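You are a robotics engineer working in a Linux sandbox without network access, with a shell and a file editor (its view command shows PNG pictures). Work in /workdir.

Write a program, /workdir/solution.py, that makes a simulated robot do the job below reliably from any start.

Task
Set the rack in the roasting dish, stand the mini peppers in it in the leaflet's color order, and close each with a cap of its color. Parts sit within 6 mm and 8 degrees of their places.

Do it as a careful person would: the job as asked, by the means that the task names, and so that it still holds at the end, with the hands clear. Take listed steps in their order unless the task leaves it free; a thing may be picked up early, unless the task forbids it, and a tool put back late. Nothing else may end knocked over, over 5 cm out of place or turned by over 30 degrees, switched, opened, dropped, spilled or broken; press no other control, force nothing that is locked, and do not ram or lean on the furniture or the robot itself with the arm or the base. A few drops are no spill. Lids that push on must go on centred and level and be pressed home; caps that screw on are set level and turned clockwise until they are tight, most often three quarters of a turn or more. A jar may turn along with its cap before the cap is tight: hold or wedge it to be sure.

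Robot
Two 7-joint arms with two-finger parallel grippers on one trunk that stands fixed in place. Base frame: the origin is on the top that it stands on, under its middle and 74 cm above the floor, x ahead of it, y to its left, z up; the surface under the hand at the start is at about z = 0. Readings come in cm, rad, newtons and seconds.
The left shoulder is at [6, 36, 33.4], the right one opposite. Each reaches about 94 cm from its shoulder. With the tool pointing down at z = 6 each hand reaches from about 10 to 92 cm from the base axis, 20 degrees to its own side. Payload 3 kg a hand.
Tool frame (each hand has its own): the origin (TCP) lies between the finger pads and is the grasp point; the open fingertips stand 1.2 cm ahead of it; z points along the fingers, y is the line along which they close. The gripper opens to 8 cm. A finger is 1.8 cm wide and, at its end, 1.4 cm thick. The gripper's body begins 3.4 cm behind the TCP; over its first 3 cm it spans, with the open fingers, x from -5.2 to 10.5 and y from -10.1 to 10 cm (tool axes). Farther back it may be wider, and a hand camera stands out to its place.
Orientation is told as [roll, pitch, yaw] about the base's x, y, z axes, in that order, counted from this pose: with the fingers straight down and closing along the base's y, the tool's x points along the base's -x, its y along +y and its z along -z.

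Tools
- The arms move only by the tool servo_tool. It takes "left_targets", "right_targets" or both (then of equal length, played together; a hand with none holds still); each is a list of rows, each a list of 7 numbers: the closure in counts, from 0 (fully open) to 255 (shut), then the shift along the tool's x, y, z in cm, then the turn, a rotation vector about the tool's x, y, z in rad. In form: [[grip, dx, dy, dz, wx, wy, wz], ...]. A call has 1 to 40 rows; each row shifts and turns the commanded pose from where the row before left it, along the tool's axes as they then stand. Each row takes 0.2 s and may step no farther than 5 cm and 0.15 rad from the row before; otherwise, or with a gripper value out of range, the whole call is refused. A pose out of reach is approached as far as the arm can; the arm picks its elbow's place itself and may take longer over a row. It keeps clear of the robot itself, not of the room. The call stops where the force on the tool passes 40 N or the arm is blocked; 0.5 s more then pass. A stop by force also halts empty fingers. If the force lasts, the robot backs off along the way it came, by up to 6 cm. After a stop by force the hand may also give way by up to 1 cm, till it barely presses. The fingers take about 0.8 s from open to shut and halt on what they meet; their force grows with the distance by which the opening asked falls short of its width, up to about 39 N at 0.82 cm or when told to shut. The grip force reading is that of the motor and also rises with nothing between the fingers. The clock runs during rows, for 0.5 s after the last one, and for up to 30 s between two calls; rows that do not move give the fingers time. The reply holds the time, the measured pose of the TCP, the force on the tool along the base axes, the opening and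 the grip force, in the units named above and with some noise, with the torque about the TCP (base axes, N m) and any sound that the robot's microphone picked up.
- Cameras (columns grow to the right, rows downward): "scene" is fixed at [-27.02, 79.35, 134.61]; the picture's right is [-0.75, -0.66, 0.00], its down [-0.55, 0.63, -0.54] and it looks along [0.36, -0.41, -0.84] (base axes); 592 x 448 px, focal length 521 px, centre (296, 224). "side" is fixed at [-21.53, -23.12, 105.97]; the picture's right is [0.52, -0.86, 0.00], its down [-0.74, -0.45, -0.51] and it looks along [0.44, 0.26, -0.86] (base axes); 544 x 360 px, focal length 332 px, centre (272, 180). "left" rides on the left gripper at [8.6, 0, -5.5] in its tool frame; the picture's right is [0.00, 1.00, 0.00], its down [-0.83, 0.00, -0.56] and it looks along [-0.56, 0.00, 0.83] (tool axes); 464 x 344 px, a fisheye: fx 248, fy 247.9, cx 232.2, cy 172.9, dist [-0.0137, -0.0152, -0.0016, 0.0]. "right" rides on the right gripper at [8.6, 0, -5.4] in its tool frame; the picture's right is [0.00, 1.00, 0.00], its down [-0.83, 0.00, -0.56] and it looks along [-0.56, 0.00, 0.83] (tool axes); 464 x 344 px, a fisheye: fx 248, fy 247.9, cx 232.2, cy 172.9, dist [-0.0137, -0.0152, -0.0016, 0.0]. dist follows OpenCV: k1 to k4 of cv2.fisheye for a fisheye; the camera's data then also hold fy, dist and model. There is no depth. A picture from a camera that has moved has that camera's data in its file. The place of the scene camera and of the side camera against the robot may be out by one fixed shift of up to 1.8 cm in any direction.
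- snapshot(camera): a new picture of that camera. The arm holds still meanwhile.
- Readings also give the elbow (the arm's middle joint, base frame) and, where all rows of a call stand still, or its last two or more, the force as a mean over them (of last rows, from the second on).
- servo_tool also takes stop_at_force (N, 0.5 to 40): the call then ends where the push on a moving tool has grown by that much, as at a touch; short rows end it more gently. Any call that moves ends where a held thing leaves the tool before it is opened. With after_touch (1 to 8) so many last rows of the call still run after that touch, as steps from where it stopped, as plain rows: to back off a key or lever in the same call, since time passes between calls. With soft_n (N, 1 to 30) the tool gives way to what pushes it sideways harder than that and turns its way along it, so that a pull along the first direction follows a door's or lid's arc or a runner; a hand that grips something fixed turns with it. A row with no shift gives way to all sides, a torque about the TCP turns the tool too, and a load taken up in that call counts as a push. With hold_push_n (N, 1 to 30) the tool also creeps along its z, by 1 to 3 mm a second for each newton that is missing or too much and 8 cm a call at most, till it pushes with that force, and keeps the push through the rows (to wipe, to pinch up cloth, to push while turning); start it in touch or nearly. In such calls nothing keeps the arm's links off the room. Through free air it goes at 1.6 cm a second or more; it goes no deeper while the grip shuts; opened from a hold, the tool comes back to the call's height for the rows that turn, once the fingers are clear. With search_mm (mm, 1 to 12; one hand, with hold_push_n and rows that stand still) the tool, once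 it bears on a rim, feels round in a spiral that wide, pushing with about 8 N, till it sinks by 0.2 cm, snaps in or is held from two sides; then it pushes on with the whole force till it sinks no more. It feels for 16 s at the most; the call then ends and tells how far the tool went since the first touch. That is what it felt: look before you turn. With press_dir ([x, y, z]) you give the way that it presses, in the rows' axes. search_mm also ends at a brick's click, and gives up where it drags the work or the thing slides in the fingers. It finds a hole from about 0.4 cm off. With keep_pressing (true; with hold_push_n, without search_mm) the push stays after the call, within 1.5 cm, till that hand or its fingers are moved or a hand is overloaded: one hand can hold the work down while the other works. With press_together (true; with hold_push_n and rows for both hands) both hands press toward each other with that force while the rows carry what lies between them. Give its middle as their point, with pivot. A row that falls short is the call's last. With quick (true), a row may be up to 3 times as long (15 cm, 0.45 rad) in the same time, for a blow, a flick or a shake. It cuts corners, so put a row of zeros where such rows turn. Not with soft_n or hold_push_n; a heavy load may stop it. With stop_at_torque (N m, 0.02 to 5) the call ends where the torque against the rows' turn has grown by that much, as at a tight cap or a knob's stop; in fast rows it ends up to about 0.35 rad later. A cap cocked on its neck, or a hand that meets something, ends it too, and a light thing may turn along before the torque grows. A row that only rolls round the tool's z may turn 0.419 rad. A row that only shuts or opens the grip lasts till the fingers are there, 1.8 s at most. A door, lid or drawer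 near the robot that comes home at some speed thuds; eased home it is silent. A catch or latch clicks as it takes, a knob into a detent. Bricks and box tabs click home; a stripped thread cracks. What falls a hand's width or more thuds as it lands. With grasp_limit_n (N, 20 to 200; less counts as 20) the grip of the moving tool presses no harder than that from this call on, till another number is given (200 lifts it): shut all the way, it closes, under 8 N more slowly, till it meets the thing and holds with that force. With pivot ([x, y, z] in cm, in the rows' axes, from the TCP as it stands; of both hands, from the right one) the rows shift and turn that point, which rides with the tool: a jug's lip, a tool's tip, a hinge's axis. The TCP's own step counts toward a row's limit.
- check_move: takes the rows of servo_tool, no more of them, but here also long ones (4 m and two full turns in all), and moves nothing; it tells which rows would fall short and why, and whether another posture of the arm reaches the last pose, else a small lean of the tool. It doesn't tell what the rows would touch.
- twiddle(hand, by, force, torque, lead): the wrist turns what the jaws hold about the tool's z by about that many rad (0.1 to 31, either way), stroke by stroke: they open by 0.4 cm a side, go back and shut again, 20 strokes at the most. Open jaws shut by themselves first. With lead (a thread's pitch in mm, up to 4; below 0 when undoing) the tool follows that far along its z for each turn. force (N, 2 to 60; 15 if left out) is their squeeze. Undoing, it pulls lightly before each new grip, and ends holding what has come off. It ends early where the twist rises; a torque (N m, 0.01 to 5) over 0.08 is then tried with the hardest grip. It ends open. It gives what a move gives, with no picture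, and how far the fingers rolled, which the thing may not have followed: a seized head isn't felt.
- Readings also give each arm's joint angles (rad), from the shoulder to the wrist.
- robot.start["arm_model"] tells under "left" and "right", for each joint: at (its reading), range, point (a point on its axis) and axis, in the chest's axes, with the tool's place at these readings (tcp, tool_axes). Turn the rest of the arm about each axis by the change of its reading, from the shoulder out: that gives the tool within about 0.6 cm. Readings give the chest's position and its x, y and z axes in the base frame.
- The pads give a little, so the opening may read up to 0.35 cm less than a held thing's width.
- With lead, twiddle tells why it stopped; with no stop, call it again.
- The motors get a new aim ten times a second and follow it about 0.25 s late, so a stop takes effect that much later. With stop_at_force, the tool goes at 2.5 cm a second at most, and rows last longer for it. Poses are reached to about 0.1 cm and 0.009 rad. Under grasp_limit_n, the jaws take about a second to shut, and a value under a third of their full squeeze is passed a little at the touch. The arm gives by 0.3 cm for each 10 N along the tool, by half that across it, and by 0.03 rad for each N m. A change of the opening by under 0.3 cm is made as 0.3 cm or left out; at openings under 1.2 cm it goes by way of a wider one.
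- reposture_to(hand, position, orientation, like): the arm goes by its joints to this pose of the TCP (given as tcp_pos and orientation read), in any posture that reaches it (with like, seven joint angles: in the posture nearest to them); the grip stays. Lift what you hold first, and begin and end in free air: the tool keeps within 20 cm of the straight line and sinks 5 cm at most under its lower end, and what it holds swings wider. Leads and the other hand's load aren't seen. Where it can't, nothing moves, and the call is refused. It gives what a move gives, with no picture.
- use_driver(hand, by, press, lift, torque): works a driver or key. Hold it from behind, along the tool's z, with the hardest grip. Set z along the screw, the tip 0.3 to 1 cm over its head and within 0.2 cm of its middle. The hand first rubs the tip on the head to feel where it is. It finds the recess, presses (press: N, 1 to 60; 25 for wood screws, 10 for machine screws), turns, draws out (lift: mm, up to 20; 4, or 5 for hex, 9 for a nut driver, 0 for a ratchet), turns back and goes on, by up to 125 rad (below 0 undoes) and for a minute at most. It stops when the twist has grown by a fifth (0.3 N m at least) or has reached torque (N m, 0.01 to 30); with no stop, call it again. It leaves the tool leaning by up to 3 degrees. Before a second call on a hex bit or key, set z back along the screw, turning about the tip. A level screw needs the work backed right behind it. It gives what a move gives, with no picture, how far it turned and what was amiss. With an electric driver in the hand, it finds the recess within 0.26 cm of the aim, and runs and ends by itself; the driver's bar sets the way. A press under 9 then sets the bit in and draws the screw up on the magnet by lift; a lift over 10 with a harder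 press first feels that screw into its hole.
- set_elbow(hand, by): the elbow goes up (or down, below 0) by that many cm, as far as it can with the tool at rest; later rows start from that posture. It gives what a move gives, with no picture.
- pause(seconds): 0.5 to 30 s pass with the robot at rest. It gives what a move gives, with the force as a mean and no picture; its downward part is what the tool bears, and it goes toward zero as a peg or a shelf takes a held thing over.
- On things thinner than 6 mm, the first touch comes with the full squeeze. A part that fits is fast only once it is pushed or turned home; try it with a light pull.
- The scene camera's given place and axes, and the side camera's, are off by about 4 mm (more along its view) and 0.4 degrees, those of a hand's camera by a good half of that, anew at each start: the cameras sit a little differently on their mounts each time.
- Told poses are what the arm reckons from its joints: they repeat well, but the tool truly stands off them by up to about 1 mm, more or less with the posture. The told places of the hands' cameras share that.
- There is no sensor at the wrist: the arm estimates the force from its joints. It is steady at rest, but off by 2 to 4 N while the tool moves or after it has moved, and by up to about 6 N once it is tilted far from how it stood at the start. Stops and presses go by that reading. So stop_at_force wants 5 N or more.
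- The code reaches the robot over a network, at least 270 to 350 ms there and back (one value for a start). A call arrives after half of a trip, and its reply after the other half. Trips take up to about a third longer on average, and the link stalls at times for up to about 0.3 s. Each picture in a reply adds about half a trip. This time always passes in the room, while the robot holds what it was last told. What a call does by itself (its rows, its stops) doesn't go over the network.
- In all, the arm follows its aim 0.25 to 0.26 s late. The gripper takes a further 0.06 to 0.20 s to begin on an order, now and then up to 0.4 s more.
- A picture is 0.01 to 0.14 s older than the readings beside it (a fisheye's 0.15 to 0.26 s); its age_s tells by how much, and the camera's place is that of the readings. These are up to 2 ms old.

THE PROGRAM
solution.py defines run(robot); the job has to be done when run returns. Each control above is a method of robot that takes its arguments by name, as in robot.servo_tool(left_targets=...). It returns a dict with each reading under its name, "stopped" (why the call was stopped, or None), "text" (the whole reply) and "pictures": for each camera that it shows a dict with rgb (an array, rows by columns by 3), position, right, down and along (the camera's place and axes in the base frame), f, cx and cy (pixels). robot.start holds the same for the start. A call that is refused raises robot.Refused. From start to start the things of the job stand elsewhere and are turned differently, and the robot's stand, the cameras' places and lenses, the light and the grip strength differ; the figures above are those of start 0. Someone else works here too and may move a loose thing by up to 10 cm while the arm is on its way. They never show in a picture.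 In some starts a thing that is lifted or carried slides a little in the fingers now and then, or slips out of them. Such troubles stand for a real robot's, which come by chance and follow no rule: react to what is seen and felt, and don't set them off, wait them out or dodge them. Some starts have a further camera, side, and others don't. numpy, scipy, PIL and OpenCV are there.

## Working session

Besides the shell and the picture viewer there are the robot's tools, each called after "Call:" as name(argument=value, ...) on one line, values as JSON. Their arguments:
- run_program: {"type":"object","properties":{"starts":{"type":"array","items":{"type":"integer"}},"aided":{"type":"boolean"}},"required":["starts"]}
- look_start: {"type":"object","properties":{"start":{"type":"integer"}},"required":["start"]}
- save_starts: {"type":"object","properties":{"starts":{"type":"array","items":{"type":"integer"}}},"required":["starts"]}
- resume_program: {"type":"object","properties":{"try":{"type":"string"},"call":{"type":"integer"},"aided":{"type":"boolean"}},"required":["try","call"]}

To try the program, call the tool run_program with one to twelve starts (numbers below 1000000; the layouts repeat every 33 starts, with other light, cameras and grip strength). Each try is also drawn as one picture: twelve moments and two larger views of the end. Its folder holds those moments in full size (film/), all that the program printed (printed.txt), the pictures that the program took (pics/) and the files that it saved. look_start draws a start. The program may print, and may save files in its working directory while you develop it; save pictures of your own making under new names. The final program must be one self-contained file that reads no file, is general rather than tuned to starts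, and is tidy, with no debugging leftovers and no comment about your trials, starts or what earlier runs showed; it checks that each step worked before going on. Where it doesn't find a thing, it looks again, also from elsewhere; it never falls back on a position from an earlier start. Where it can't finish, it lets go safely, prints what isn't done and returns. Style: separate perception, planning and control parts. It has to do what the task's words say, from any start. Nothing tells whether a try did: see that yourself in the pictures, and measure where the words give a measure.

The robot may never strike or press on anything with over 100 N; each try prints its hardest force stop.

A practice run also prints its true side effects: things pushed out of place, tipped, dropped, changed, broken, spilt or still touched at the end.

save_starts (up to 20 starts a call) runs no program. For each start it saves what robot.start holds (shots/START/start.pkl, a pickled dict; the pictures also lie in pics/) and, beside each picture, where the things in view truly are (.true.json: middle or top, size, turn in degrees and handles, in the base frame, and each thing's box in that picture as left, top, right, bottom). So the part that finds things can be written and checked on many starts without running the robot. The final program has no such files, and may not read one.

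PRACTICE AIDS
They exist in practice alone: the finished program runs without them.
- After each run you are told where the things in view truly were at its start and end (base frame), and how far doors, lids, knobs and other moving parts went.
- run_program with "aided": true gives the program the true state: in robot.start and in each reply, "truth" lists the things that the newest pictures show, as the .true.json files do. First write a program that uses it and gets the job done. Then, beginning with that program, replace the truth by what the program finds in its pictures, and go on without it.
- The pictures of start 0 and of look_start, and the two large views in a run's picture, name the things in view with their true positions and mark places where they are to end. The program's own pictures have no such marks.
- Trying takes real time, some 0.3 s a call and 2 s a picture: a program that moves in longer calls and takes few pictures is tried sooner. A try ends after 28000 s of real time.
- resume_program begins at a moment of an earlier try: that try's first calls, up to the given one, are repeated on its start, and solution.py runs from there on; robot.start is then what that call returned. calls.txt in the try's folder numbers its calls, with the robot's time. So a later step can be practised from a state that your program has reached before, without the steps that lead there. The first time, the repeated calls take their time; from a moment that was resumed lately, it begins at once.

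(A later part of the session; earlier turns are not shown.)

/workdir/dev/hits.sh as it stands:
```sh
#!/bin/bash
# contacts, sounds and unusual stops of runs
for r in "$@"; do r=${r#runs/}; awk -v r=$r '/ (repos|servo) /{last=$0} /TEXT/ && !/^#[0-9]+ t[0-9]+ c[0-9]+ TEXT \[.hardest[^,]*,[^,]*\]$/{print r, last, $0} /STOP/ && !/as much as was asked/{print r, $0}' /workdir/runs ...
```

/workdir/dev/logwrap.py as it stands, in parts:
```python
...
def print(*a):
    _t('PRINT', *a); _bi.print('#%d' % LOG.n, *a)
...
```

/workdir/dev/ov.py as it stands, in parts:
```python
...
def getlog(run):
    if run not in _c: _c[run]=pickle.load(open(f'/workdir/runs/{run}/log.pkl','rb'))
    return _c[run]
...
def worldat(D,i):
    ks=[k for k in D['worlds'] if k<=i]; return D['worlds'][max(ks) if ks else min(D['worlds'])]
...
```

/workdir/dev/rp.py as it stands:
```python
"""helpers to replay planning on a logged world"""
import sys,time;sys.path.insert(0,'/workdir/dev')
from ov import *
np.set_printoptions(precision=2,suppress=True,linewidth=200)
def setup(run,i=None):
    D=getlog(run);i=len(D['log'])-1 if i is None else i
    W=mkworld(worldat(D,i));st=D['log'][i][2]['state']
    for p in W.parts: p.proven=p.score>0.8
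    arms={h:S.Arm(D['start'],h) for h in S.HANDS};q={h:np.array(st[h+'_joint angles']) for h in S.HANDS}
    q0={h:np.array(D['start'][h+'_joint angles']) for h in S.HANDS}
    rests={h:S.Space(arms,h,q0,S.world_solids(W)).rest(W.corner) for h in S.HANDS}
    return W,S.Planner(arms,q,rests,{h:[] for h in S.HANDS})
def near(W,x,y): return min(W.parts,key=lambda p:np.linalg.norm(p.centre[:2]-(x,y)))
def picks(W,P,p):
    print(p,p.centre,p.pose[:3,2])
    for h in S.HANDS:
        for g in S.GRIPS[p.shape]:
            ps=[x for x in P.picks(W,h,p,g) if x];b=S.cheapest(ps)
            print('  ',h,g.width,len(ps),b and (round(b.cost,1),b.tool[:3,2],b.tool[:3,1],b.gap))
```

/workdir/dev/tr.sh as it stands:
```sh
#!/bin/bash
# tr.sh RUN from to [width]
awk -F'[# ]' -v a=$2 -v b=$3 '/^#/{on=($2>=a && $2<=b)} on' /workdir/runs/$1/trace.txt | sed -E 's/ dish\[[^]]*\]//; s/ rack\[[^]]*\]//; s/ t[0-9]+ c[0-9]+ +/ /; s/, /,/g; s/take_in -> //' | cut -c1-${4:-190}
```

```bash
cd /workdir && dev/tr.sh 019_start32 36 102 170 | grep -v "^#[0-9]* repos" | head -70; echo ......; dev/tr.sh 019_start32 381 500 150 | grep -v "repos" | head -90
```

```text
#36 pic13 9P 8C
#36 survey -> ['orange','green','yellow','red','red','yellow','green','orange']
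   yellow pepper c[23.32,-38.25,3.98] tilt2 s0.99 v3
   green pepper c[20.48,-8.47,3.95] tilt3 s0.94 v3
   yellow pepper c[31.94,-7.67,4.02] tilt2 s0.94 v3
   green pepper c[32.51,-41.63,2.95] tilt2 s0.99 v3
   red pepper c[34.79,-29.54,3.99] tilt2 s0.99 v3
   orange pepper c[29.96,-18.68,3.85] tilt2 s0.95 v3
   red pepper c[13.48,-23.06,3.01] tilt1 s0.99 v3
   yellow cap c[44.73,46.47,2.28] tilt1 s0.99 v3
   red cap c[52.73,54.15,2.19] tilt2 s0.99 v3
   green cap c[44.9,54.22,2.17] tilt7 s0.99 v3
   red cap c[44.92,62.08,2.18] tilt1 s0.99 v3
   yellow cap c[52.87,69.7,2.3] tilt5 s0.97 v3
   orange cap c[52.84,61.94,2.18] tilt1 s0.99 v3
   green cap c[44.79,74.11,1.62] tilt3 s0.97 v3
   yellow pepper c[9.87,94.09,2.5] tilt85 s0.80 v1 UNPROVEN
   orange pepper c[21.91,-24.0,3.78] tilt1 s0.97 v2
   orange cap c[58.01,45.98,1.71] tilt23 s0.99 v2
#36 next_move -> steel rack hole None cost 3.1
#38 servo left [29.5,62.33,13.43] gap 4.11 F [0.6,-1.3,2.6]   
#39 pic14 9P 8C
#39 take steel rack c[29.39,62.24,2.4] tilt0 s0.00 v0 UNPROVEN | left tcp[29.5,62.2,4.4] z[-0.17,0.05,-0.98] cost0.4 | left tcp[30.9,16.0,4.8] z[-0.17,0.03,-0.98] cost1.7
#40 servo left [29.39,62.24,10.4] gap 4.11 F [1.2,1.5,4.5]   
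#41 servo left [29.5,62.19,4.35] gap 4.11 F [1.1,-0.8,2.6] {'stop_at_force': 8.0}  
#42 servo left [29.52,62.19,4.37] gap 1.77 F [0.2,0.1,3.0] {'grasp_limit_n': 40}  
#43 servo left [29.55,62.2,13.32] gap 1.77 F [2.1,0.5,-2.2]   
#44 pic15 9P 8C LOAD steel rack c[29.4,62.23,11.5] tilt0 s0.83 v0 UNPROVEN intool[-0.57,-0.04,4.18]
#44 plan_place -> left tcp[31.0,16.0,4.6] z[-0.17,0.03,-0.98] cost1.8
#46 pic16 9P 8C LOAD steel rack c[30.74,16.1,11.8] tilt0 s0.83 v0 UNPROVEN intool[-0.57,0.03,4.19]
#49 pic17 9P 8C LOAD steel rack c[30.78,16.15,11.8] tilt0 s0.83 v0 UNPROVEN intool[-0.57,0.03,4.19]
#49 plan_place -> left tcp[30.9,16.0,4.6] z[-0.17,0.02,-0.98] cost0.3
#50 servo left [30.92,15.99,11.57] gap 1.74 F [0.5,0.7,-1.7]   
#51 servo left [31.04,15.98,5.29] gap 1.77 F [0.7,-1.0,0.4] {'stop_at_force': 8.0}  STOP stopped in row 18 (left hand): the force on the tool changed by as much as was as
#52 servo left [30.87,15.85,13.55] gap 1.74 F [0.7,0.4,-3.5]   
#52 plan_place -> left tcp[30.9,16.0,4.6] z[-0.17,0.02,-0.98] cost3.1
#56 clear_up {'dish'}pic18 9P 8C LOAD steel rack c[30.76,15.97,11.83] tilt1 s0.82 v0 UNPROVEN intool[-0.57,-0.06,4.15]
#60 pic19 9P 8C LOAD steel rack c[29.33,62.17,11.58] tilt1 s0.82 v0 UNPROVEN intool[-0.57,-0.06,4.15]
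#62 pic20 9P 8C LOAD steel rack c[29.33,62.17,11.59] tilt1 s0.82 v0 UNPROVEN intool[-0.57,-0.06,4.15]
#62 plan_place -> left tcp[31.2,16.1,4.6] z[-0.18,0.03,-0.98] cost4.3
#65 pic21 9P 8C LOAD steel rack c[31.03,16.02,11.78] tilt0 s0.83 v0 UNPROVEN intool[-0.61,-0.03,4.15]
#68 pic22 9P 8C LOAD steel rack c[31.07,16.06,11.79] tilt0 s0.83 v0 UNPROVEN intool[-0.61,-0.03,4.15]
#68 plan_place -> left tcp[31.1,16.1,4.6] z[-0.18,0.02,-0.98] cost2.9
#69 servo left [31.12,16.16,11.58] gap 1.74 F [-0.5,0.5,0.0]   
#70 servo left [31.23,16.04,5.21] gap 1.77 F [-0.2,-0.4,0.4] {'stop_at_force': 8.0}  STOP stopped in row 18 (left hand): the force on the tool changed by as much as was a
#71 servo left [31.02,16.06,13.54] gap 1.74 F [1.2,-0.3,-2.5]   
#71 plan_place -> left tcp[31.1,16.1,4.6] z[-0.18,0.02,-0.98] cost7.9
#75 clear_up {'dish'}pic23 9P 8C LOAD steel rack c[30.9,16.1,11.78] tilt0 s0.83 v0 UNPROVEN intool[-0.59,-0.07,4.16]
#78 pic24 9P 8C LOAD steel rack c[29.33,62.24,11.63] tilt1 s0.83 v0 UNPROVEN intool[-0.59,-0.07,4.16]
#80 pic25 9P 8C LOAD steel rack c[29.32,62.24,11.63] tilt1 s0.83 v0 UNPROVEN intool[-0.59,-0.07,4.16]
#80 plan_place -> left tcp[31.2,16.1,4.6] z[-0.18,0.02,-0.98] cost8.1
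#84 pic26 9P 8C LOAD steel rack c[30.96,16.14,11.78] tilt0 s0.84 v0 UNPROVEN intool[-0.56,-0.06,4.15]
#87 pic27 9P 8C LOAD steel rack c[30.94,16.14,11.8] tilt0 s0.84 v0 UNPROVEN intool[-0.56,-0.06,4.15]
#87 plan_place -> left tcp[31.2,16.1,4.6] z[-0.18,0.01,-0.98] cost6.7
#88 servo left [31.19,16.16,11.59] gap 1.74 F [1.6,-1.3,-0.2]   
#89 servo left [31.19,16.12,5.2] gap 1.77 F [0.2,-1.4,1.3] {'stop_at_force': 8.0}  STOP stopped in row 18 (left hand): the force on the tool changed by as much as was ask
#90 servo left [31.05,16.03,13.61] gap 1.74 F [1.3,0.3,-1.4]   
#90 PRINT Trying again: the steel rack could not be set down there.
#90 clear_up {'dish'}pic27 9P 8C LOAD steel rack c[30.83,16.02,11.83] tilt1 s0.84 v0 UNPROVEN intool[-0.56,-0.06,4.15]
#95 pic28 9P 8C LOAD steel rack c[29.26,62.21,11.58] tilt1 s0.84 v0 UNPROVEN intool[-0.56,-0.06,4.15]
#97 servo left [29.51,62.21,4.5] gap 1.74 F [1.5,0.2,-0.3] {'stop_at_force': 8.0}  
#97 release steel rack c[29.3,62.21,2.72] tilt1 s0.84 v0 UNPROVEN
#98 servo left [29.5,62.2,4.5] gap 4.16 F [0.8,0.9,2.9]   
#99 servo left [29.52,62.24,13.51] gap 4.16 F [0.1,-1.0,-1.5]   
#100 pic29 9P 8C
#100 next_move -> steel rack hole None cost 3.2
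#102 pic30 9P 8C
#102 take steel rack c[29.39,62.16,2.4] tilt0 s0.00 v0 UNPROVEN | left tcp[29.4,62.1,4.4] z[-0.03,0.17,-0.98] cost0.5 | left tcp[30.9,16.2,4.8] z[-0.06,0.16,-0.98] cost1.
......
#381 servo left [33.57,30.71,7.68] gap 4.42 F [1.9,-1.0,3.2] {'stop_at_force': 8.0}  
#381 release red cap c[33.36,30.83,6.72] tilt0 s0.96 v1
#382 servo left [33.57,30.72,7.69] gap 5.62 F [1.8,-1.0,3.3]   
#383 servo left [33.59,30.74,16.71] gap 5.62 F [1.6,-0.5,0.6]   
#384 pic93 9P 8C
#384 next_move -> yellow cap hole 2 cost 4.4
#387 servo left [52.89,69.77,11.77] gap 7.02 F [-0.8,0.4,0.6]   
#388 pic94 10P 8C
#388 take yellow cap c[52.98,69.73,2.21] tilt3 s0.96 v3 | left tcp[52.9,69.7,2.8] z[-0.14,-0.07,-0.99] cost0.7 | left tcp[26.7,14.0,7.1] z[-0.14,0.11,
#389 servo left [52.94,69.74,8.77] gap 7.02 F [0.0,0.2,1.4]   
#390 servo left [52.87,69.85,2.72] gap 7.02 F [0.3,-0.3,2.7] {'stop_at_force': 8.0}  
#391 servo left [52.92,69.82,2.73] gap 4.45 F [-0.2,-0.4,2.0] {'grasp_limit_n': 20}  
#392 servo left [52.85,69.79,11.75] gap 4.42 F [1.9,-0.8,-0.7]   
#392 plan_place -> left tcp[26.7,14.0,7.0] z[-0.14,0.11,-0.98] cost2.8
#395 pic95 10P 7C LOAD yellow cap c[26.7,13.85,15.43] tilt3 s0.92 v1 intool[0.34,0.0,1.83]
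#395 plan_place -> left tcp[26.8,14.0,7.2] z[-0.16,0.07,-0.99] cost1.6
#396 servo left [26.73,14.07,14.44] gap 4.42 F [0.4,0.7,1.3]   
#397 servo left [26.92,14.04,7.47] gap 4.42 F [2.9,1.0,2.4] {'stop_at_force': 8.0}  STOP stopped in row 18 (left hand): the force on the tool changed 
#397 release yellow cap c[26.89,13.95,6.81] tilt0 s0.92 v1
#398 servo left [26.92,14.04,7.46] gap 5.64 F [2.0,-0.7,2.5]   
#399 servo left [26.87,14.06,16.51] gap 5.64 F [0.8,-0.4,0.9]   
#400 pic96 10P 7C
#400 search 
#404 pic97 10P 7C
#406 clear_up {'dish'}pic98 10P 7C
#416 clear_up {'dish'}pic103 10P 7C
#426 pic108 10P 7C
#431 pic109 10P 7C
#434 pic110 10P 7C
#437 pic111 10P 7C
#439 pic112 10P 7C
#442 pic113 10P 7C
#444 pic114 10P 7C
#446 pic115 10P 7C
#449 pic116 10P 7C
#451 pic117 10P 7C
#454 pic118 10P 7C
#454 next_move -> red pepper hole None cost 7.3
#457 servo left [33.5,30.89,14.42] gap 7.33 F [2.3,-1.1,0.0]   
#458 pic119 10P 7C
#460 servo left [33.44,30.79,13.63] gap 6.32 F [0.6,-0.6,2.0]   
#461 pic120 10P 7C
#461 take red pepper c[33.47,30.58,4.65] tilt174 s0.85 v3 | left tcp[33.5,30.9,4.6] z[-0.03,-0.71,-0.7] cost4.8 | left tcp[30.0,60.0,2.8] z[0.71,-0.0,
#462 servo left [33.52,30.88,10.67] gap 6.32 F [0.2,-1.2,3.5]   
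#463 servo left [33.32,31.01,4.65] gap 6.32 F [1.2,0.5,1.5] {'stop_at_force': 8.0}  
#464 servo left [33.32,31.02,4.66] gap 4.86 F [1.0,0.6,2.7] {'grasp_limit_n': 20}  
#465 servo left [33.27,30.91,13.65] gap 4.84 F [1.4,-0.1,-1.8]   
#465 plan_place -> left tcp[30.0,60.0,2.9] z[0.71,0.0,-0.7] cost3.5
#469 pic121 9P 7C LOAD red pepper c[29.86,59.93,11.43] tilt106 s0.82 v1 intool[-1.92,-0.02,-2.23]
#469 plan_place -> left tcp[30.0,60.1,3.1] z[0.89,0.02,-0.46] cost3.6
#471 pic122 9P 7C LOAD red pepper c[30.1,59.92,11.99] tilt98 s0.89 v1 intool[-0.99,-0.02,-2.55]
#471 plan_place -> None
#471 PRINT Trying again: the red pepper could not be set down there.
#471 plan_place -> None
#471 plan_place -> None
#471 plan_place -> None
#471 plan_place -> None
#471 plan_place -> None
#471 plan_place -> None
#471 plan_place -> None
#471 plan_place -> None
#471 plan_place -> None
#471 plan_place -> None
#471 plan_place -> None
#471 plan_place -> None
#471 plan_place -> None
#471 plan_place -> None
#471 plan_place -> None
#471 plan_place -> None
#471 plan_place -> None
#471 plan_place -> None
#471 plan_place -> None
#471 plan_place -> None
#471 plan_place -> None
#471 plan_place -> None
#471 plan_place -> None
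#471 plan_place -> None
#471 plan_place -> None
#471 plan_place -> None
#471 plan_place -> None
#471 plan_place -> None
#475 servo left [33.52,30.94,4.63] gap 4.84 F [1.4,-0.2,1.2] {'stop_at_force': 8.0}  
#475 release red pepper c[33.58,30.81,4.51] tilt155 s0.89 v1
#476 servo left [33.52,30.93,4.63] gap 6.34 F [1.4,-0.3,1.7]   
#477 servo left [33.51,31.04,13.54] gap 6.34 F [0.2,-0.3,0.8]   
#478 pic123 10P 7C
#478 next_move -> red pepper hole None cost 7.4
#480 servo left [33.54,32.05,14.1] gap 7.33 F [0.0,-1.3,-0.5]   
#481 pic124 10P 7C
#483 pic125 10P 7C
```

```bash
cd /workdir && grep -E "pic[0-9]+" runs/019_start32/trace.txt | sed -E 's/ t[0-9]+ c[0-9]+ +/ /; s/, /,/g; s/take_in -> //' | awk 'NR>=10 && NR<=62' | cut -c1-130; dev/hits.sh runs/019_start32; ls runs/019_start32
```

```text
#28 pic10 9P 7C dish[30.79,16.05,-83.71] rack[29.17,62.01,0.0,-90.86]
#30 pic11 9P 7C dish[30.79,16.05,-83.71] rack[29.17,62.01,0.0,-90.86]
#33 pic12 9P 8C dish[30.79,16.05,-83.71] rack[29.44,62.31,0.0,-91.11]
#36 pic13 9P 8C dish[30.79,16.05,-83.71] rack[29.45,62.34,0.0,-91.1]
#39 pic14 9P 8C dish[30.79,16.05,-83.71] rack[29.39,62.24,0.0,-91.15]
#44 pic15 9P 8C dish[30.79,16.05,-83.71] LOAD steel rack c[29.4,62.23,11.5] tilt0 s0.83 v0 UNPROVEN intool[-0.57,-0.04,4.18]
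#46 pic16 9P 8C dish[30.79,16.05,-83.71] LOAD steel rack c[30.74,16.1,11.8] tilt0 s0.83 v0 UNPROVEN intool[-0.57,0.03,4.19]
#49 pic17 9P 8C dish[30.79,16.05,-83.71] LOAD steel rack c[30.78,16.15,11.8] tilt0 s0.83 v0 UNPROVEN intool[-0.57,0.03,4.19]
#56 clear_up {'dish'}pic18 9P 8C dish[30.79,16.05,-83.71] LOAD steel rack c[30.76,15.97,11.83] tilt1 s0.82 v0 UNPROVEN intool[-0.5
#60 pic19 9P 8C dish[30.88,16.22,-83.57] LOAD steel rack c[29.33,62.17,11.58] tilt1 s0.82 v0 UNPROVEN intool[-0.57,-0.06,4.15]
#62 pic20 9P 8C dish[30.98,16.1,-83.52] LOAD steel rack c[29.33,62.17,11.59] tilt1 s0.82 v0 UNPROVEN intool[-0.57,-0.06,4.15]
#65 pic21 9P 8C dish[30.98,16.1,-83.52] LOAD steel rack c[31.03,16.02,11.78] tilt0 s0.83 v0 UNPROVEN intool[-0.61,-0.03,4.15]
#68 pic22 9P 8C dish[30.98,16.1,-83.52] LOAD steel rack c[31.07,16.06,11.79] tilt0 s0.83 v0 UNPROVEN intool[-0.61,-0.03,4.15]
#75 clear_up {'dish'}pic23 9P 8C dish[30.98,16.1,-83.52] LOAD steel rack c[30.9,16.1,11.78] tilt0 s0.83 v0 UNPROVEN intool[-0.59,-
#78 pic24 9P 8C dish[30.89,16.25,-83.54] LOAD steel rack c[29.33,62.24,11.63] tilt1 s0.83 v0 UNPROVEN intool[-0.59,-0.07,4.16]
#80 pic25 9P 8C dish[30.98,16.12,-83.49] LOAD steel rack c[29.32,62.24,11.63] tilt1 s0.83 v0 UNPROVEN intool[-0.59,-0.07,4.16]
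#84 pic26 9P 8C dish[30.98,16.12,-83.49] LOAD steel rack c[30.96,16.14,11.78] tilt0 s0.84 v0 UNPROVEN intool[-0.56,-0.06,4.15]
#87 pic27 9P 8C dish[30.98,16.12,-83.49] LOAD steel rack c[30.94,16.14,11.8] tilt0 s0.84 v0 UNPROVEN intool[-0.56,-0.06,4.15]
#90 clear_up {'dish'}pic27 9P 8C dish[30.98,16.12,-83.49] LOAD steel rack c[30.83,16.02,11.83] tilt1 s0.84 v0 UNPROVEN intool[-0.5
#95 pic28 9P 8C dish[30.87,16.26,-83.53] LOAD steel rack c[29.26,62.21,11.58] tilt1 s0.84 v0 UNPROVEN intool[-0.56,-0.06,4.15]
#100 pic29 9P 8C dish[30.87,16.26,-83.53] rack[29.36,62.17,0.0,-96.62]
#102 pic30 9P 8C dish[30.87,16.26,-83.53] rack[29.39,62.16,0.0,-96.65]
#107 pic31 9P 8C dish[30.87,16.26,-83.53] LOAD steel rack c[29.27,62.32,11.61] tilt0 s0.81 v0 UNPROVEN intool[-0.5,0.01,4.22]
#109 pic32 9P 8C dish[30.87,16.26,-83.53] LOAD steel rack c[30.79,16.2,11.73] tilt0 s0.83 v0 UNPROVEN intool[-0.55,-0.01,4.23]
#112 pic33 9P 8C dish[30.87,16.26,-83.53] LOAD steel rack c[30.82,16.22,11.75] tilt0 s0.83 v0 UNPROVEN intool[-0.55,-0.01,4.23]
#119 clear_up {'dish'}pic34 9P 8C dish[30.87,16.26,-83.53] LOAD steel rack c[30.84,16.23,11.77] tilt2 s0.82 v0 UNPROVEN intool[-0.
#123 pic35 9P 8C dish[30.88,16.28,-83.53] LOAD steel rack c[29.28,62.23,11.61] tilt2 s0.82 v0 UNPROVEN intool[-0.66,-0.08,4.16]
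#125 pic36 9P 8C dish[31.01,16.13,-83.54] LOAD steel rack c[29.28,62.24,11.61] tilt2 s0.82 v0 UNPROVEN intool[-0.66,-0.08,4.16]
#129 pic37 9P 8C dish[31.01,16.13,-83.54] LOAD steel rack c[30.97,16.12,11.72] tilt0 s0.84 v0 UNPROVEN intool[-0.7,-0.05,4.22]
#132 pic38 9P 8C dish[31.01,16.13,-83.54] LOAD steel rack c[30.98,16.16,11.74] tilt1 s0.84 v0 UNPROVEN intool[-0.7,-0.05,4.22]
#139 clear_up {'dish'}pic39 9P 8C dish[31.01,16.13,-83.54] LOAD steel rack c[31.01,16.11,11.84] tilt2 s0.84 v0 UNPROVEN intool[-0.
#143 pic40 9P 8C dish[30.88,16.23,-83.55] LOAD steel rack c[29.32,62.14,11.57] tilt4 s0.84 v0 UNPROVEN intool[-0.81,-0.07,4.17]
#145 pic41 9P 8C dish[30.97,16.08,-83.52] LOAD steel rack c[29.31,62.14,11.57] tilt4 s0.84 v0 UNPROVEN intool[-0.81,-0.07,4.17]
#149 pic42 9P 8C dish[30.97,16.08,-83.52] LOAD steel rack c[30.94,16.09,11.78] tilt0 s0.84 v0 UNPROVEN intool[-0.83,-0.01,4.18]
#152 pic43 9P 8C dish[30.97,16.08,-83.52] LOAD steel rack c[30.97,16.12,11.79] tilt0 s0.84 v0 UNPROVEN intool[-0.83,-0.01,4.18]
#160 pic44 9P 8C dish[30.97,16.08,-83.52] rack[29.36,62.1,0.0,-92.78]
#163 pic45 9P 8C dish[30.97,16.08,-83.52] rack[29.33,62.09,0.0,-92.56]
#168 pic46 9P 8C dish[30.97,16.08,-83.52] LOAD steel rack c[29.21,62.08,11.53] tilt0 s0.82 v0 UNPROVEN intool[-0.64,0.02,4.32]
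#170 pic47 9P 8C dish[30.97,16.08,-83.52] LOAD steel rack c[30.97,16.12,11.9] tilt0 s0.82 v0 UNPROVEN intool[-0.75,0.02,4.18]
#173 pic48 9P 8C dish[30.97,16.08,-83.52] LOAD steel rack c[31.04,16.21,11.95] tilt0 s0.82 v0 UNPROVEN intool[-0.75,0.02,4.18]
#180 clear_up {'dish'}pic49 9P 8C dish[30.97,16.08,-83.52] LOAD steel rack c[30.91,16.02,11.75] tilt1 s0.83 v0 UNPROVEN intool[-0.
#185 pic51 9P 8C dish[30.6,18.47,-83.54] LOAD steel rack c[29.29,62.13,11.49] tilt1 s0.83 v0 UNPROVEN intool[-0.62,0.03,4.24]
#187 pic52 9P 8C dish[30.67,18.54,-83.59] LOAD steel rack c[29.29,62.12,11.5] tilt1 s0.83 v0 UNPROVEN intool[-0.62,0.03,4.24]
#190 pic53 9P 8C dish[30.67,18.54,-83.59] LOAD steel rack c[30.63,18.56,11.83] tilt0 s0.82 v0 UNPROVEN intool[-0.64,0.05,4.24]
#192 pic54 9P 8C dish[30.67,18.54,-83.59] LOAD steel rack c[30.66,18.59,11.83] tilt0 s0.82 v0 UNPROVEN intool[-0.64,0.05,4.24]
#197 pic55 9P 8C dish[30.67,18.54,-83.59] LOAD steel rack c[30.55,18.44,11.78] tilt0 s0.81 v0 UNPROVEN intool[-0.78,0.06,4.26]
#199 pic56 9P 8C dish[30.67,18.54,-83.59] LOAD steel rack c[30.56,18.43,11.77] tilt0 s0.81 v0 UNPROVEN intool[-0.78,0.06,4.26]
#204 pic57 9P 8C dish[30.54,18.49,-83.49] rack[30.65,18.54,0.4,96.31]
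#209 pic58 9P 8C dish[30.54,18.49,-83.49] rack[30.65,18.54,0.4,96.31]
#215 pic59 8P 8C dish[30.46,18.38,-83.73] rack[30.6,18.4,0.4,96.23] LOAD orange pepper c[24.96,29.98,12.12] tilt1 s0.95 v1 intool[
#220 pic60 9P 8C dish[30.45,18.41,-83.67] rack[30.58,18.45,0.4,96.26]
#224 pic61 9P 8C dish[30.45,18.41,-83.67] rack[30.58,18.45,0.4,96.26]
#231 pic62 8P 8C dish[30.6,18.46,-83.56] rack[30.68,18.52,0.4,96.34] LOAD green pepper c[25.9,21.79,12.09] tilt1 s0.96 v1 intool[-
calls.txt
film
film.png
log.pkl
pics
printed.txt
solution.py
trace.txt
```

```bash
cd /workdir && export OMP_NUM_THREADS=1 && python3 dev/ov.py 019_start32 3 1.2 16 17 18 20 22 25
```

```text
(no output)
```

View /workdir/view/a.png

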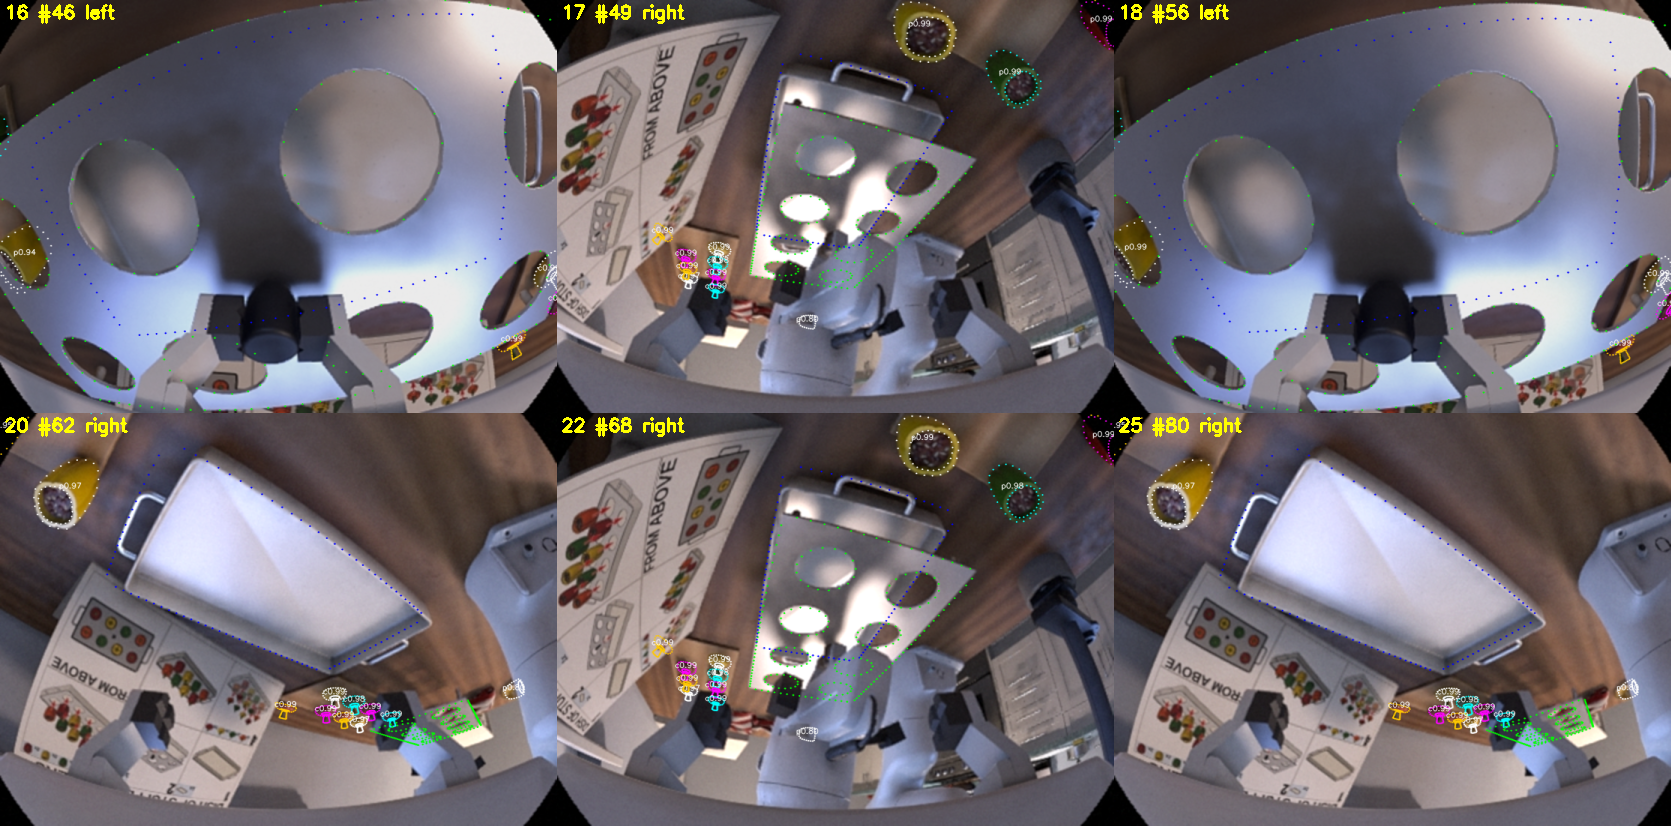

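```bash
cd /workdir && export OMP_NUM_THREADS=1 && cat src/25_things.py && cat > dev/q.py <<'E'
from rp import *
D=getlog('019_start32')
for i in (0,1,2,3,4,5,6,7,8,9,10,11,12,13,14,15,17,20):
    t,h,r=D['log'][i]
    tr=[x for x in (r.get('truth') or r['state'].get('truth') or []) if 'dish' in str(x.get('name'))]
    print(i,t,h,tr and {k:v for k,v in tr[0].items() if k!='box'}, worldat(D,i)['dish'] is not None and worldat(D,i)['dish'][:2,3])
E
cd dev && python3 q.py
```

```text
# ----------------------------------------------------------------------------------------------
# Perception: dish, rack, boards, leaflet and walls
# ----------------------------------------------------------------------------------------------

ON_TABLE = springs((30, 30, 1e-3), (1e-4, 1e-4, 1.0))


@dataclass(frozen=True, eq=False)
class Outline:
    """Edges of a rigid thing. Each row has a point, the way along the edge and the way out."""
    edges: np.ndarray
    signal: str             # the map that is higher inside the edges, if any
    walled: bool = False    # whether walls go down from the edges and blur those that face the camera

    def at(self, T):
        """The edges' points and the ways along and out of them, for any array of poses."""
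        along, out = (self.edges[:, column] @ np.swapaxes(T[..., :3, :3], -1, -2) for column in (1, 2))
        return apply(T, self.edges[:, 0]), along, out


def side(start, end, out, spacing=1.0):
    start, end = np.array(start, float), np.array(end, float)
    points = np.linspace(start, end, int(np.linalg.norm(end - start) / spacing) + 1)
    return np.stack(np.broadcast_arrays(points, unit(end - start), np.array(out, float)), 1)


def rectangle(half, z, corner=1.0):
    x, y = half
    return np.concatenate([edge for s in (1, -1) for edge in (
        side((corner - x, s * y, z), (x - corner, s * y, z), (0, s, 0)),
        side((s * x, corner - y, z), (s * x, y - corner, z), (s, 0, 0)))])


def hole_edges():
    ring = circle(16)
    return np.concatenate([np.stack([(x, y, RACK_TOP) + HOLE_RADIUS * ring, np.cross(UP, ring), -ring], 1)
                           for x, y in HOLES])


def on_sheet(across, up):
    """Leaflet-frame points of the sheet, so far to the left of its middle and up from its foot."""
    return np.stack(np.broadcast_arrays(up * np.sin(SHEET_LEAN), across, up * np.cos(SHEET_LEAN)), -1)


def sheet_edges():
    half = SHEET_WIDTH / 2
    return np.concatenate([side(on_sheet(1 - half, 0), on_sheet(half - 1, 0), -on_sheet(0, 1))]
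                          + [side(on_sheet(s * half, 1), on_sheet(s * half, 16), (0, s, 0)) for s in (1, -1)])


DISH_EDGES = Outline(rectangle(DISH_HALF, DISH_RIM, 1.5), "pale", walled=True)
RACK_EDGES = Outline(np.concatenate([rectangle(RACK_HALF, RACK_TOP), hole_edges()]), "pale")
RACK_EDGES_ANYWHERE, RACK_EDGES_IN_DISH = Outline(RACK_EDGES.edges, None), Outline(hole_edges(), None)
BOARD_EDGES = [Outline(rectangle(half, BOARD_TOP), "light", walled=True) for half in BOARD_HALVES]
SHEET_EDGES = Outline(sheet_edges(), "pale")
WALL_EDGES = Outline(np.concatenate([side((0, 2, 0), (0, 45, 0), (1, 0, 0)),
                                     side((-2, 0, 0), (-45, 0, 0), (0, -1, 0))]), "warm")


def outline_edges(outline, view, T, reach, covered):
    points, along, out = outline.at(T)
    sight = unit(points - view.eye)
    normals = unit(np.cross(along, sight))
    normals *= np.sign(dot(normals, out))[:, None]
    pixels = view.project(points[:, None] + normals[:, None] * np.array([-1, 0, 1])[:, None] * (reach + 0.2))
    free = ~lookup(covered, pixels, outside=1).any(-1) & (sight[:, 2] < -0.45) & ~view.screened(points)
    if outline.walled:
        free &= dot(out, sight) * points[:, 2] > -0.15
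    if free.sum() < 8:
        return None

    def contrast(spots):
        change = np.linalg.norm([falls(channel, spots) for channel in view.rgb], axis=0)
        level = lookup(view.rgb[1], spots).mean(-1, keepdims=True) + 10
        if outline.signal is None:
            return change / level
        return change / level * ramp(gaussian_filter1d(falls(view.maps[outline.signal], spots), 3.0), -0.02, 0.06)

    return find_edges(view, points[free], normals[free], reach, contrast)


def cover(view):
    """Where the gripper or something colourful hides what lies behind."""
    return view.blind | view.carried | view.crowded | (view.colours[DULL] < 0.5)


def gather_outline(outline, views, T, reach):
    found = [outline_edges(outline, view, T, reach, cover(view)) for view in views]
    return [edges for edges in found if edges is not None]


def refine_outline(outline, views, T, stiffness=ON_TABLE, reaches=(1.5, 1.0, 0.6, 0.4, 0.3)):
    return fit_pose(T, partial(gather_outline, outline, views), lambda _: T, stiffness, reaches)


def tally(outline, views, T, clarity=0.0):
    """At how many of the outline's points the pictures have an edge, and how many are in sight."""
    found = gather_outline(outline, views, T, 0.6)
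    return (sum(np.sum((np.abs(edges.offsets) < 0.3) & (edges.clarity > clarity)) for edges in found),
            sum(len(edges.points) for edges in found))


def support(outline, views, T):
    hits, in_sight = tally(outline, views, T)
    return hits / (in_sight + 15)


def contrasts(outline, view, spots, margin):
    """For each spot (x, y, yaw): the mean contrast across the outline's edges, at most 1."""
    coarse = replace(outline, edges=outline.edges[::3])
    signal = np.where(cover(view), np.nan, cv2.GaussianBlur(view.maps[outline.signal], (0, 0), 1.5))
    scores = []
    for chunk in np.array_split(spots, len(spots) // 2000 + 1):
        points, _, out = coarse.at(flat_pose(*chunk.T))
        inside, outside = (lookup(signal, view.project(points + way * margin * out), np.nan) for way in (-1, 1))
        scores.append(np.mean(np.nan_to_num(np.clip((inside - outside) / 0.4, -1, 1)), -1))
    return np.concatenate(scores)


def locate(outline, views, spots, taken=()):
    """The best pose on the table among and between the spots, clear of the poses taken; and its support."""
    for T in taken:
        spots = spots[np.linalg.norm(spots[:, :2] - T[:2, 3], axis=1) > 14.0]
    between = grid(np.arange(-1.5, 1.6, 0.75), np.arange(-1.5, 1.6, 0.75), np.radians(np.arange(-5, 5.1, 2.5)))
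    found = []
    for view in views:
        middles = apply(flat_pose(*spots.T), [outline.edges[:, 0].mean(0)])[:, 0]
        near = spots[np.linalg.norm(view.project(middles) - view.centre, axis=1) < 0.7 * view.focal[0]]
        for spot in near[np.argsort(-contrasts(outline, view, near, 1.6))[:6]] if len(near) else ():
            spot = spot + between[np.argmax(contrasts(outline, view, spot + between, 0.7))]
            found.append(refine_outline(outline, views, flat_pose(*spot)))
    if not found:
        return None, 0.0
    spots = np.array([(*T[:2, 3], yaw_of(T)) for T in found])
    shares = np.array([support(outline, views, T) for T in found])
    best = np.argmax(shares + np.mean([contrasts(outline, view, spots, 0.7) for view in views], 0))
    return found[best], shares[best]


def read_order(view, leaflet):
    """The colour of each hole in the leaflet's drawing from above, or None if it isn't clear."""
    middles = grid(np.arange(-17, 17, 0.2), np.arange(2, 22, 0.2))
    dots = HOLES * PLAN_SCALE * (-1, 1)
    gaps = np.vstack([dots + (1.2, 0), dots - (1.2, 0), dots * (1, 0)])
    ring = 0.4 * circle(8)[:, :2]

    def pixels(spots):
        return view.project(on_sheet(spots[..., 0], spots[..., 1]) @ leaflet[:3, :3].T + leaflet[:3, 3])

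    vivid = (1 - view.colours[DULL]) * (1 - view.blind)
    in_dots = lookup(vivid, pixels(middles[:, None, None] + dots[:, None] + ring)).mean(-1)
    score = (in_dots.mean(1) + in_dots.min(1)) / 2 - lookup(vivid, pixels(middles[:, None] + gaps)).mean(1)
    if score.max() < 0.5:
        return None
    middle = middles[score > score.max() - 0.05].mean(0)
    u, v = (lookup(channel, pixels(middle + dots[:, None] + ring), order=1).mean(-1) for channel in view.chroma)
    by_hue = np.argsort(np.arctan2(v, u))
    if np.diff(np.arctan2(v, u)[by_hue])[1::2].min() < 0.1:
        return None
    return [COLOURS[rank // 2] for rank in np.argsort(by_hue)]


def calibrate(views, things):
    """Find how one camera sits on its mount, from views of things with (outline, pose) on the table."""
    poses, mount = [T for _, T in things], np.eye(4)
    stiffness = block_diag(springs((0.3, 0.3, 0.3), (0.005, 0.005, 0.005)), *[ON_TABLE] * len(things))
    for reach in (1.0, 0.7, 0.5, 0.4, 0.3, 0.3):
        rows, found = [], []
        for slot, ((outline, _), T) in enumerate(zip(things, poses), 1):
            for edges in gather_outline(outline, views, T, reach):
                block = np.zeros((len(edges.points), len(things) + 1, 6))
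                block[:, 0] = -edges.levers(edges.view.eye) @ np.kron(np.eye(2), edges.view.told[:3, :3])
                block[:, slot] = edges.levers(T[:3, 3])
                rows.append(block.reshape(len(block), -1))
                found.append(edges)
        pull = np.r_[difference(np.eye(4), mount), np.zeros(6 * len(things))]
        step = least_squares(np.vstack(rows), np.concatenate([e.offsets for e in found]),
                             np.concatenate([e.weights for e in found]), stiffness, pull, reach).reshape(-1, 6)
        mount, poses = nudged(mount, step[0]), [nudged(T, change) for T, change in zip(poses, step[1:])]
        for view in views:
            view.frame = view.told @ mount
    return mount, poses


0 #2 right {'name': 'cream roasting dish', 'centre': [30.6, 18.5, 1.7], 'size': [40.4, 19.0, 3.4], 'yaw': -83.0, 'tilt': 0, 'foot_top_z': [0.0, 3.4]} [30.79 16.05]
1 #5 left {'name': 'cream roasting dish', 'centre': [30.6, 18.5, 1.7], 'size': [40.4, 19.0, 3.4], 'yaw': -83.0, 'tilt': 0, 'foot_top_z': [0.0, 3.4]} [30.79 16.05]
2 #7 left {'name': 'cream roasting dish', 'centre': [30.6, 18.5, 1.7], 'size': [40.4, 19.0, 3.4], 'yaw': -83.0, 'tilt': 0, 'foot_top_z': [0.0, 3.4]} [30.79 16.05]
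3 #11 right {'name': 'cream roasting dish', 'centre': [30.6, 18.5, 1.7], 'size': [40.4, 19.0, 3.4], 'yaw': -83.0, 'tilt': 0, 'foot_top_z': [0.0, 3.4]} [30.79 16.05]
4 #13 right {'name': 'cream roasting dish', 'centre': [30.6, 18.5, 1.7], 'size': [40.4, 19.0, 3.4], 'yaw': -83.0, 'tilt': 0, 'foot_top_z': [0.0, 3.4]} [30.79 16.05]
5 #15 right {'name': 'cream roasting dish', 'centre': [30.6, 18.5, 1.7], 'size': [40.4, 19.0, 3.4], 'yaw': -83.0, 'tilt': 0, 'foot_top_z': [0.0, 3.4]} [30.79 16.05]
6 #17 right {'name': 'cream roasting dish', 'centre': [30.6, 18.5, 1.7], 'size': [40.4, 19.0, 3.4], 'yaw': -83.0, 'tilt': 0, 'foot_top_z': [0.0, 3.4]} [30.79 16.05]
7 #20 left {'name': 'cream roasting dish', 'centre': [30.6, 18.5, 1.7], 'size': [40.4, 19.0, 3.4], 'yaw': -83.0, 'tilt': 0, 'foot_top_z': [0.0, 3.4]} [30.79 16.05]
8 #22 left {'name': 'cream roasting dish', 'centre': [30.6, 18.5, 1.7], 'size': [40.4, 19.0, 3.4], 'yaw': -83.0, 'tilt': 0, 'foot_top_z': [0.0, 3.4]} [30.79 16.05]
9 #24 left {'name': 'cream roasting dish', 'centre': [30.6, 18.5, 1.7], 'size': [40.4, 19.0, 3.4], 'yaw': -83.0, 'tilt': 0, 'foot_top_z': [0.0, 3.4]} [30.79 16.05]
10 #28 right {'name': 'cream roasting dish', 'centre': [30.6, 18.5, 1.7], 'size': [40.4, 19.0, 3.4], 'yaw': -83.0, 'tilt': 0, 'foot_top_z': [0.0, 3.4]} [30.79 16.05]
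11 #30 right {'name': 'cream roasting dish', 'centre': [30.6, 18.5, 1.7], 'size': [40.4, 19.0, 3.4], 'yaw': -83.0, 'tilt': 0, 'foot_top_z': [0.0, 3.4]} [30.79 16.05]
12 #33 left {'name': 'cream roasting dish', 'centre': [30.6, 18.5, 1.7], 'size': [40.4, 19.0, 3.4], 'yaw': -83.0, 'tilt': 0, 'foot_top_z': [0.0, 3.4]} [30.79 16.05]
13 #36 left {'name': 'cream roasting dish', 'centre': [30.6, 18.5, 1.7], 'size': [40.4, 19.0, 3.4], 'yaw': -83.0, 'tilt': 0, 'foot_top_z': [0.0, 3.4]} [30.79 16.05]
14 #39 left {'name': 'cream roasting dish', 'centre': [30.6, 18.5, 1.7], 'size': [40.4, 19.0, 3.4], 'yaw': -83.0, 'tilt': 0, 'foot_top_z': [0.0, 3.4]} [30.79 16.05]
15 #44 left {'name': 'cream roasting dish', 'centre': [30.6, 18.5, 1.7], 'size': [40.4, 19.0, 3.4], 'yaw': -83.0, 'tilt': 0, 'foot_top_z': [0.0, 3.4]} [30.79 16.05]
17 #49 right {'name': 'cream roasting dish', 'centre': [30.6, 18.5, 1.7], 'size': [40.4, 19.0, 3.4], 'yaw': -83.0, 'tilt': 0, 'foot_top_z': [0.0, 3.4]} [30.79 16.05]
20 #62 right {'name': 'cream roasting dish', 'centre': [30.6, 18.5, 1.7], 'size': [40.4, 19.0, 3.4], 'yaw': -83.0, 'tilt': 0, 'foot_top_z': [0.0, 3.4]} [30.98 16.1 ]
```

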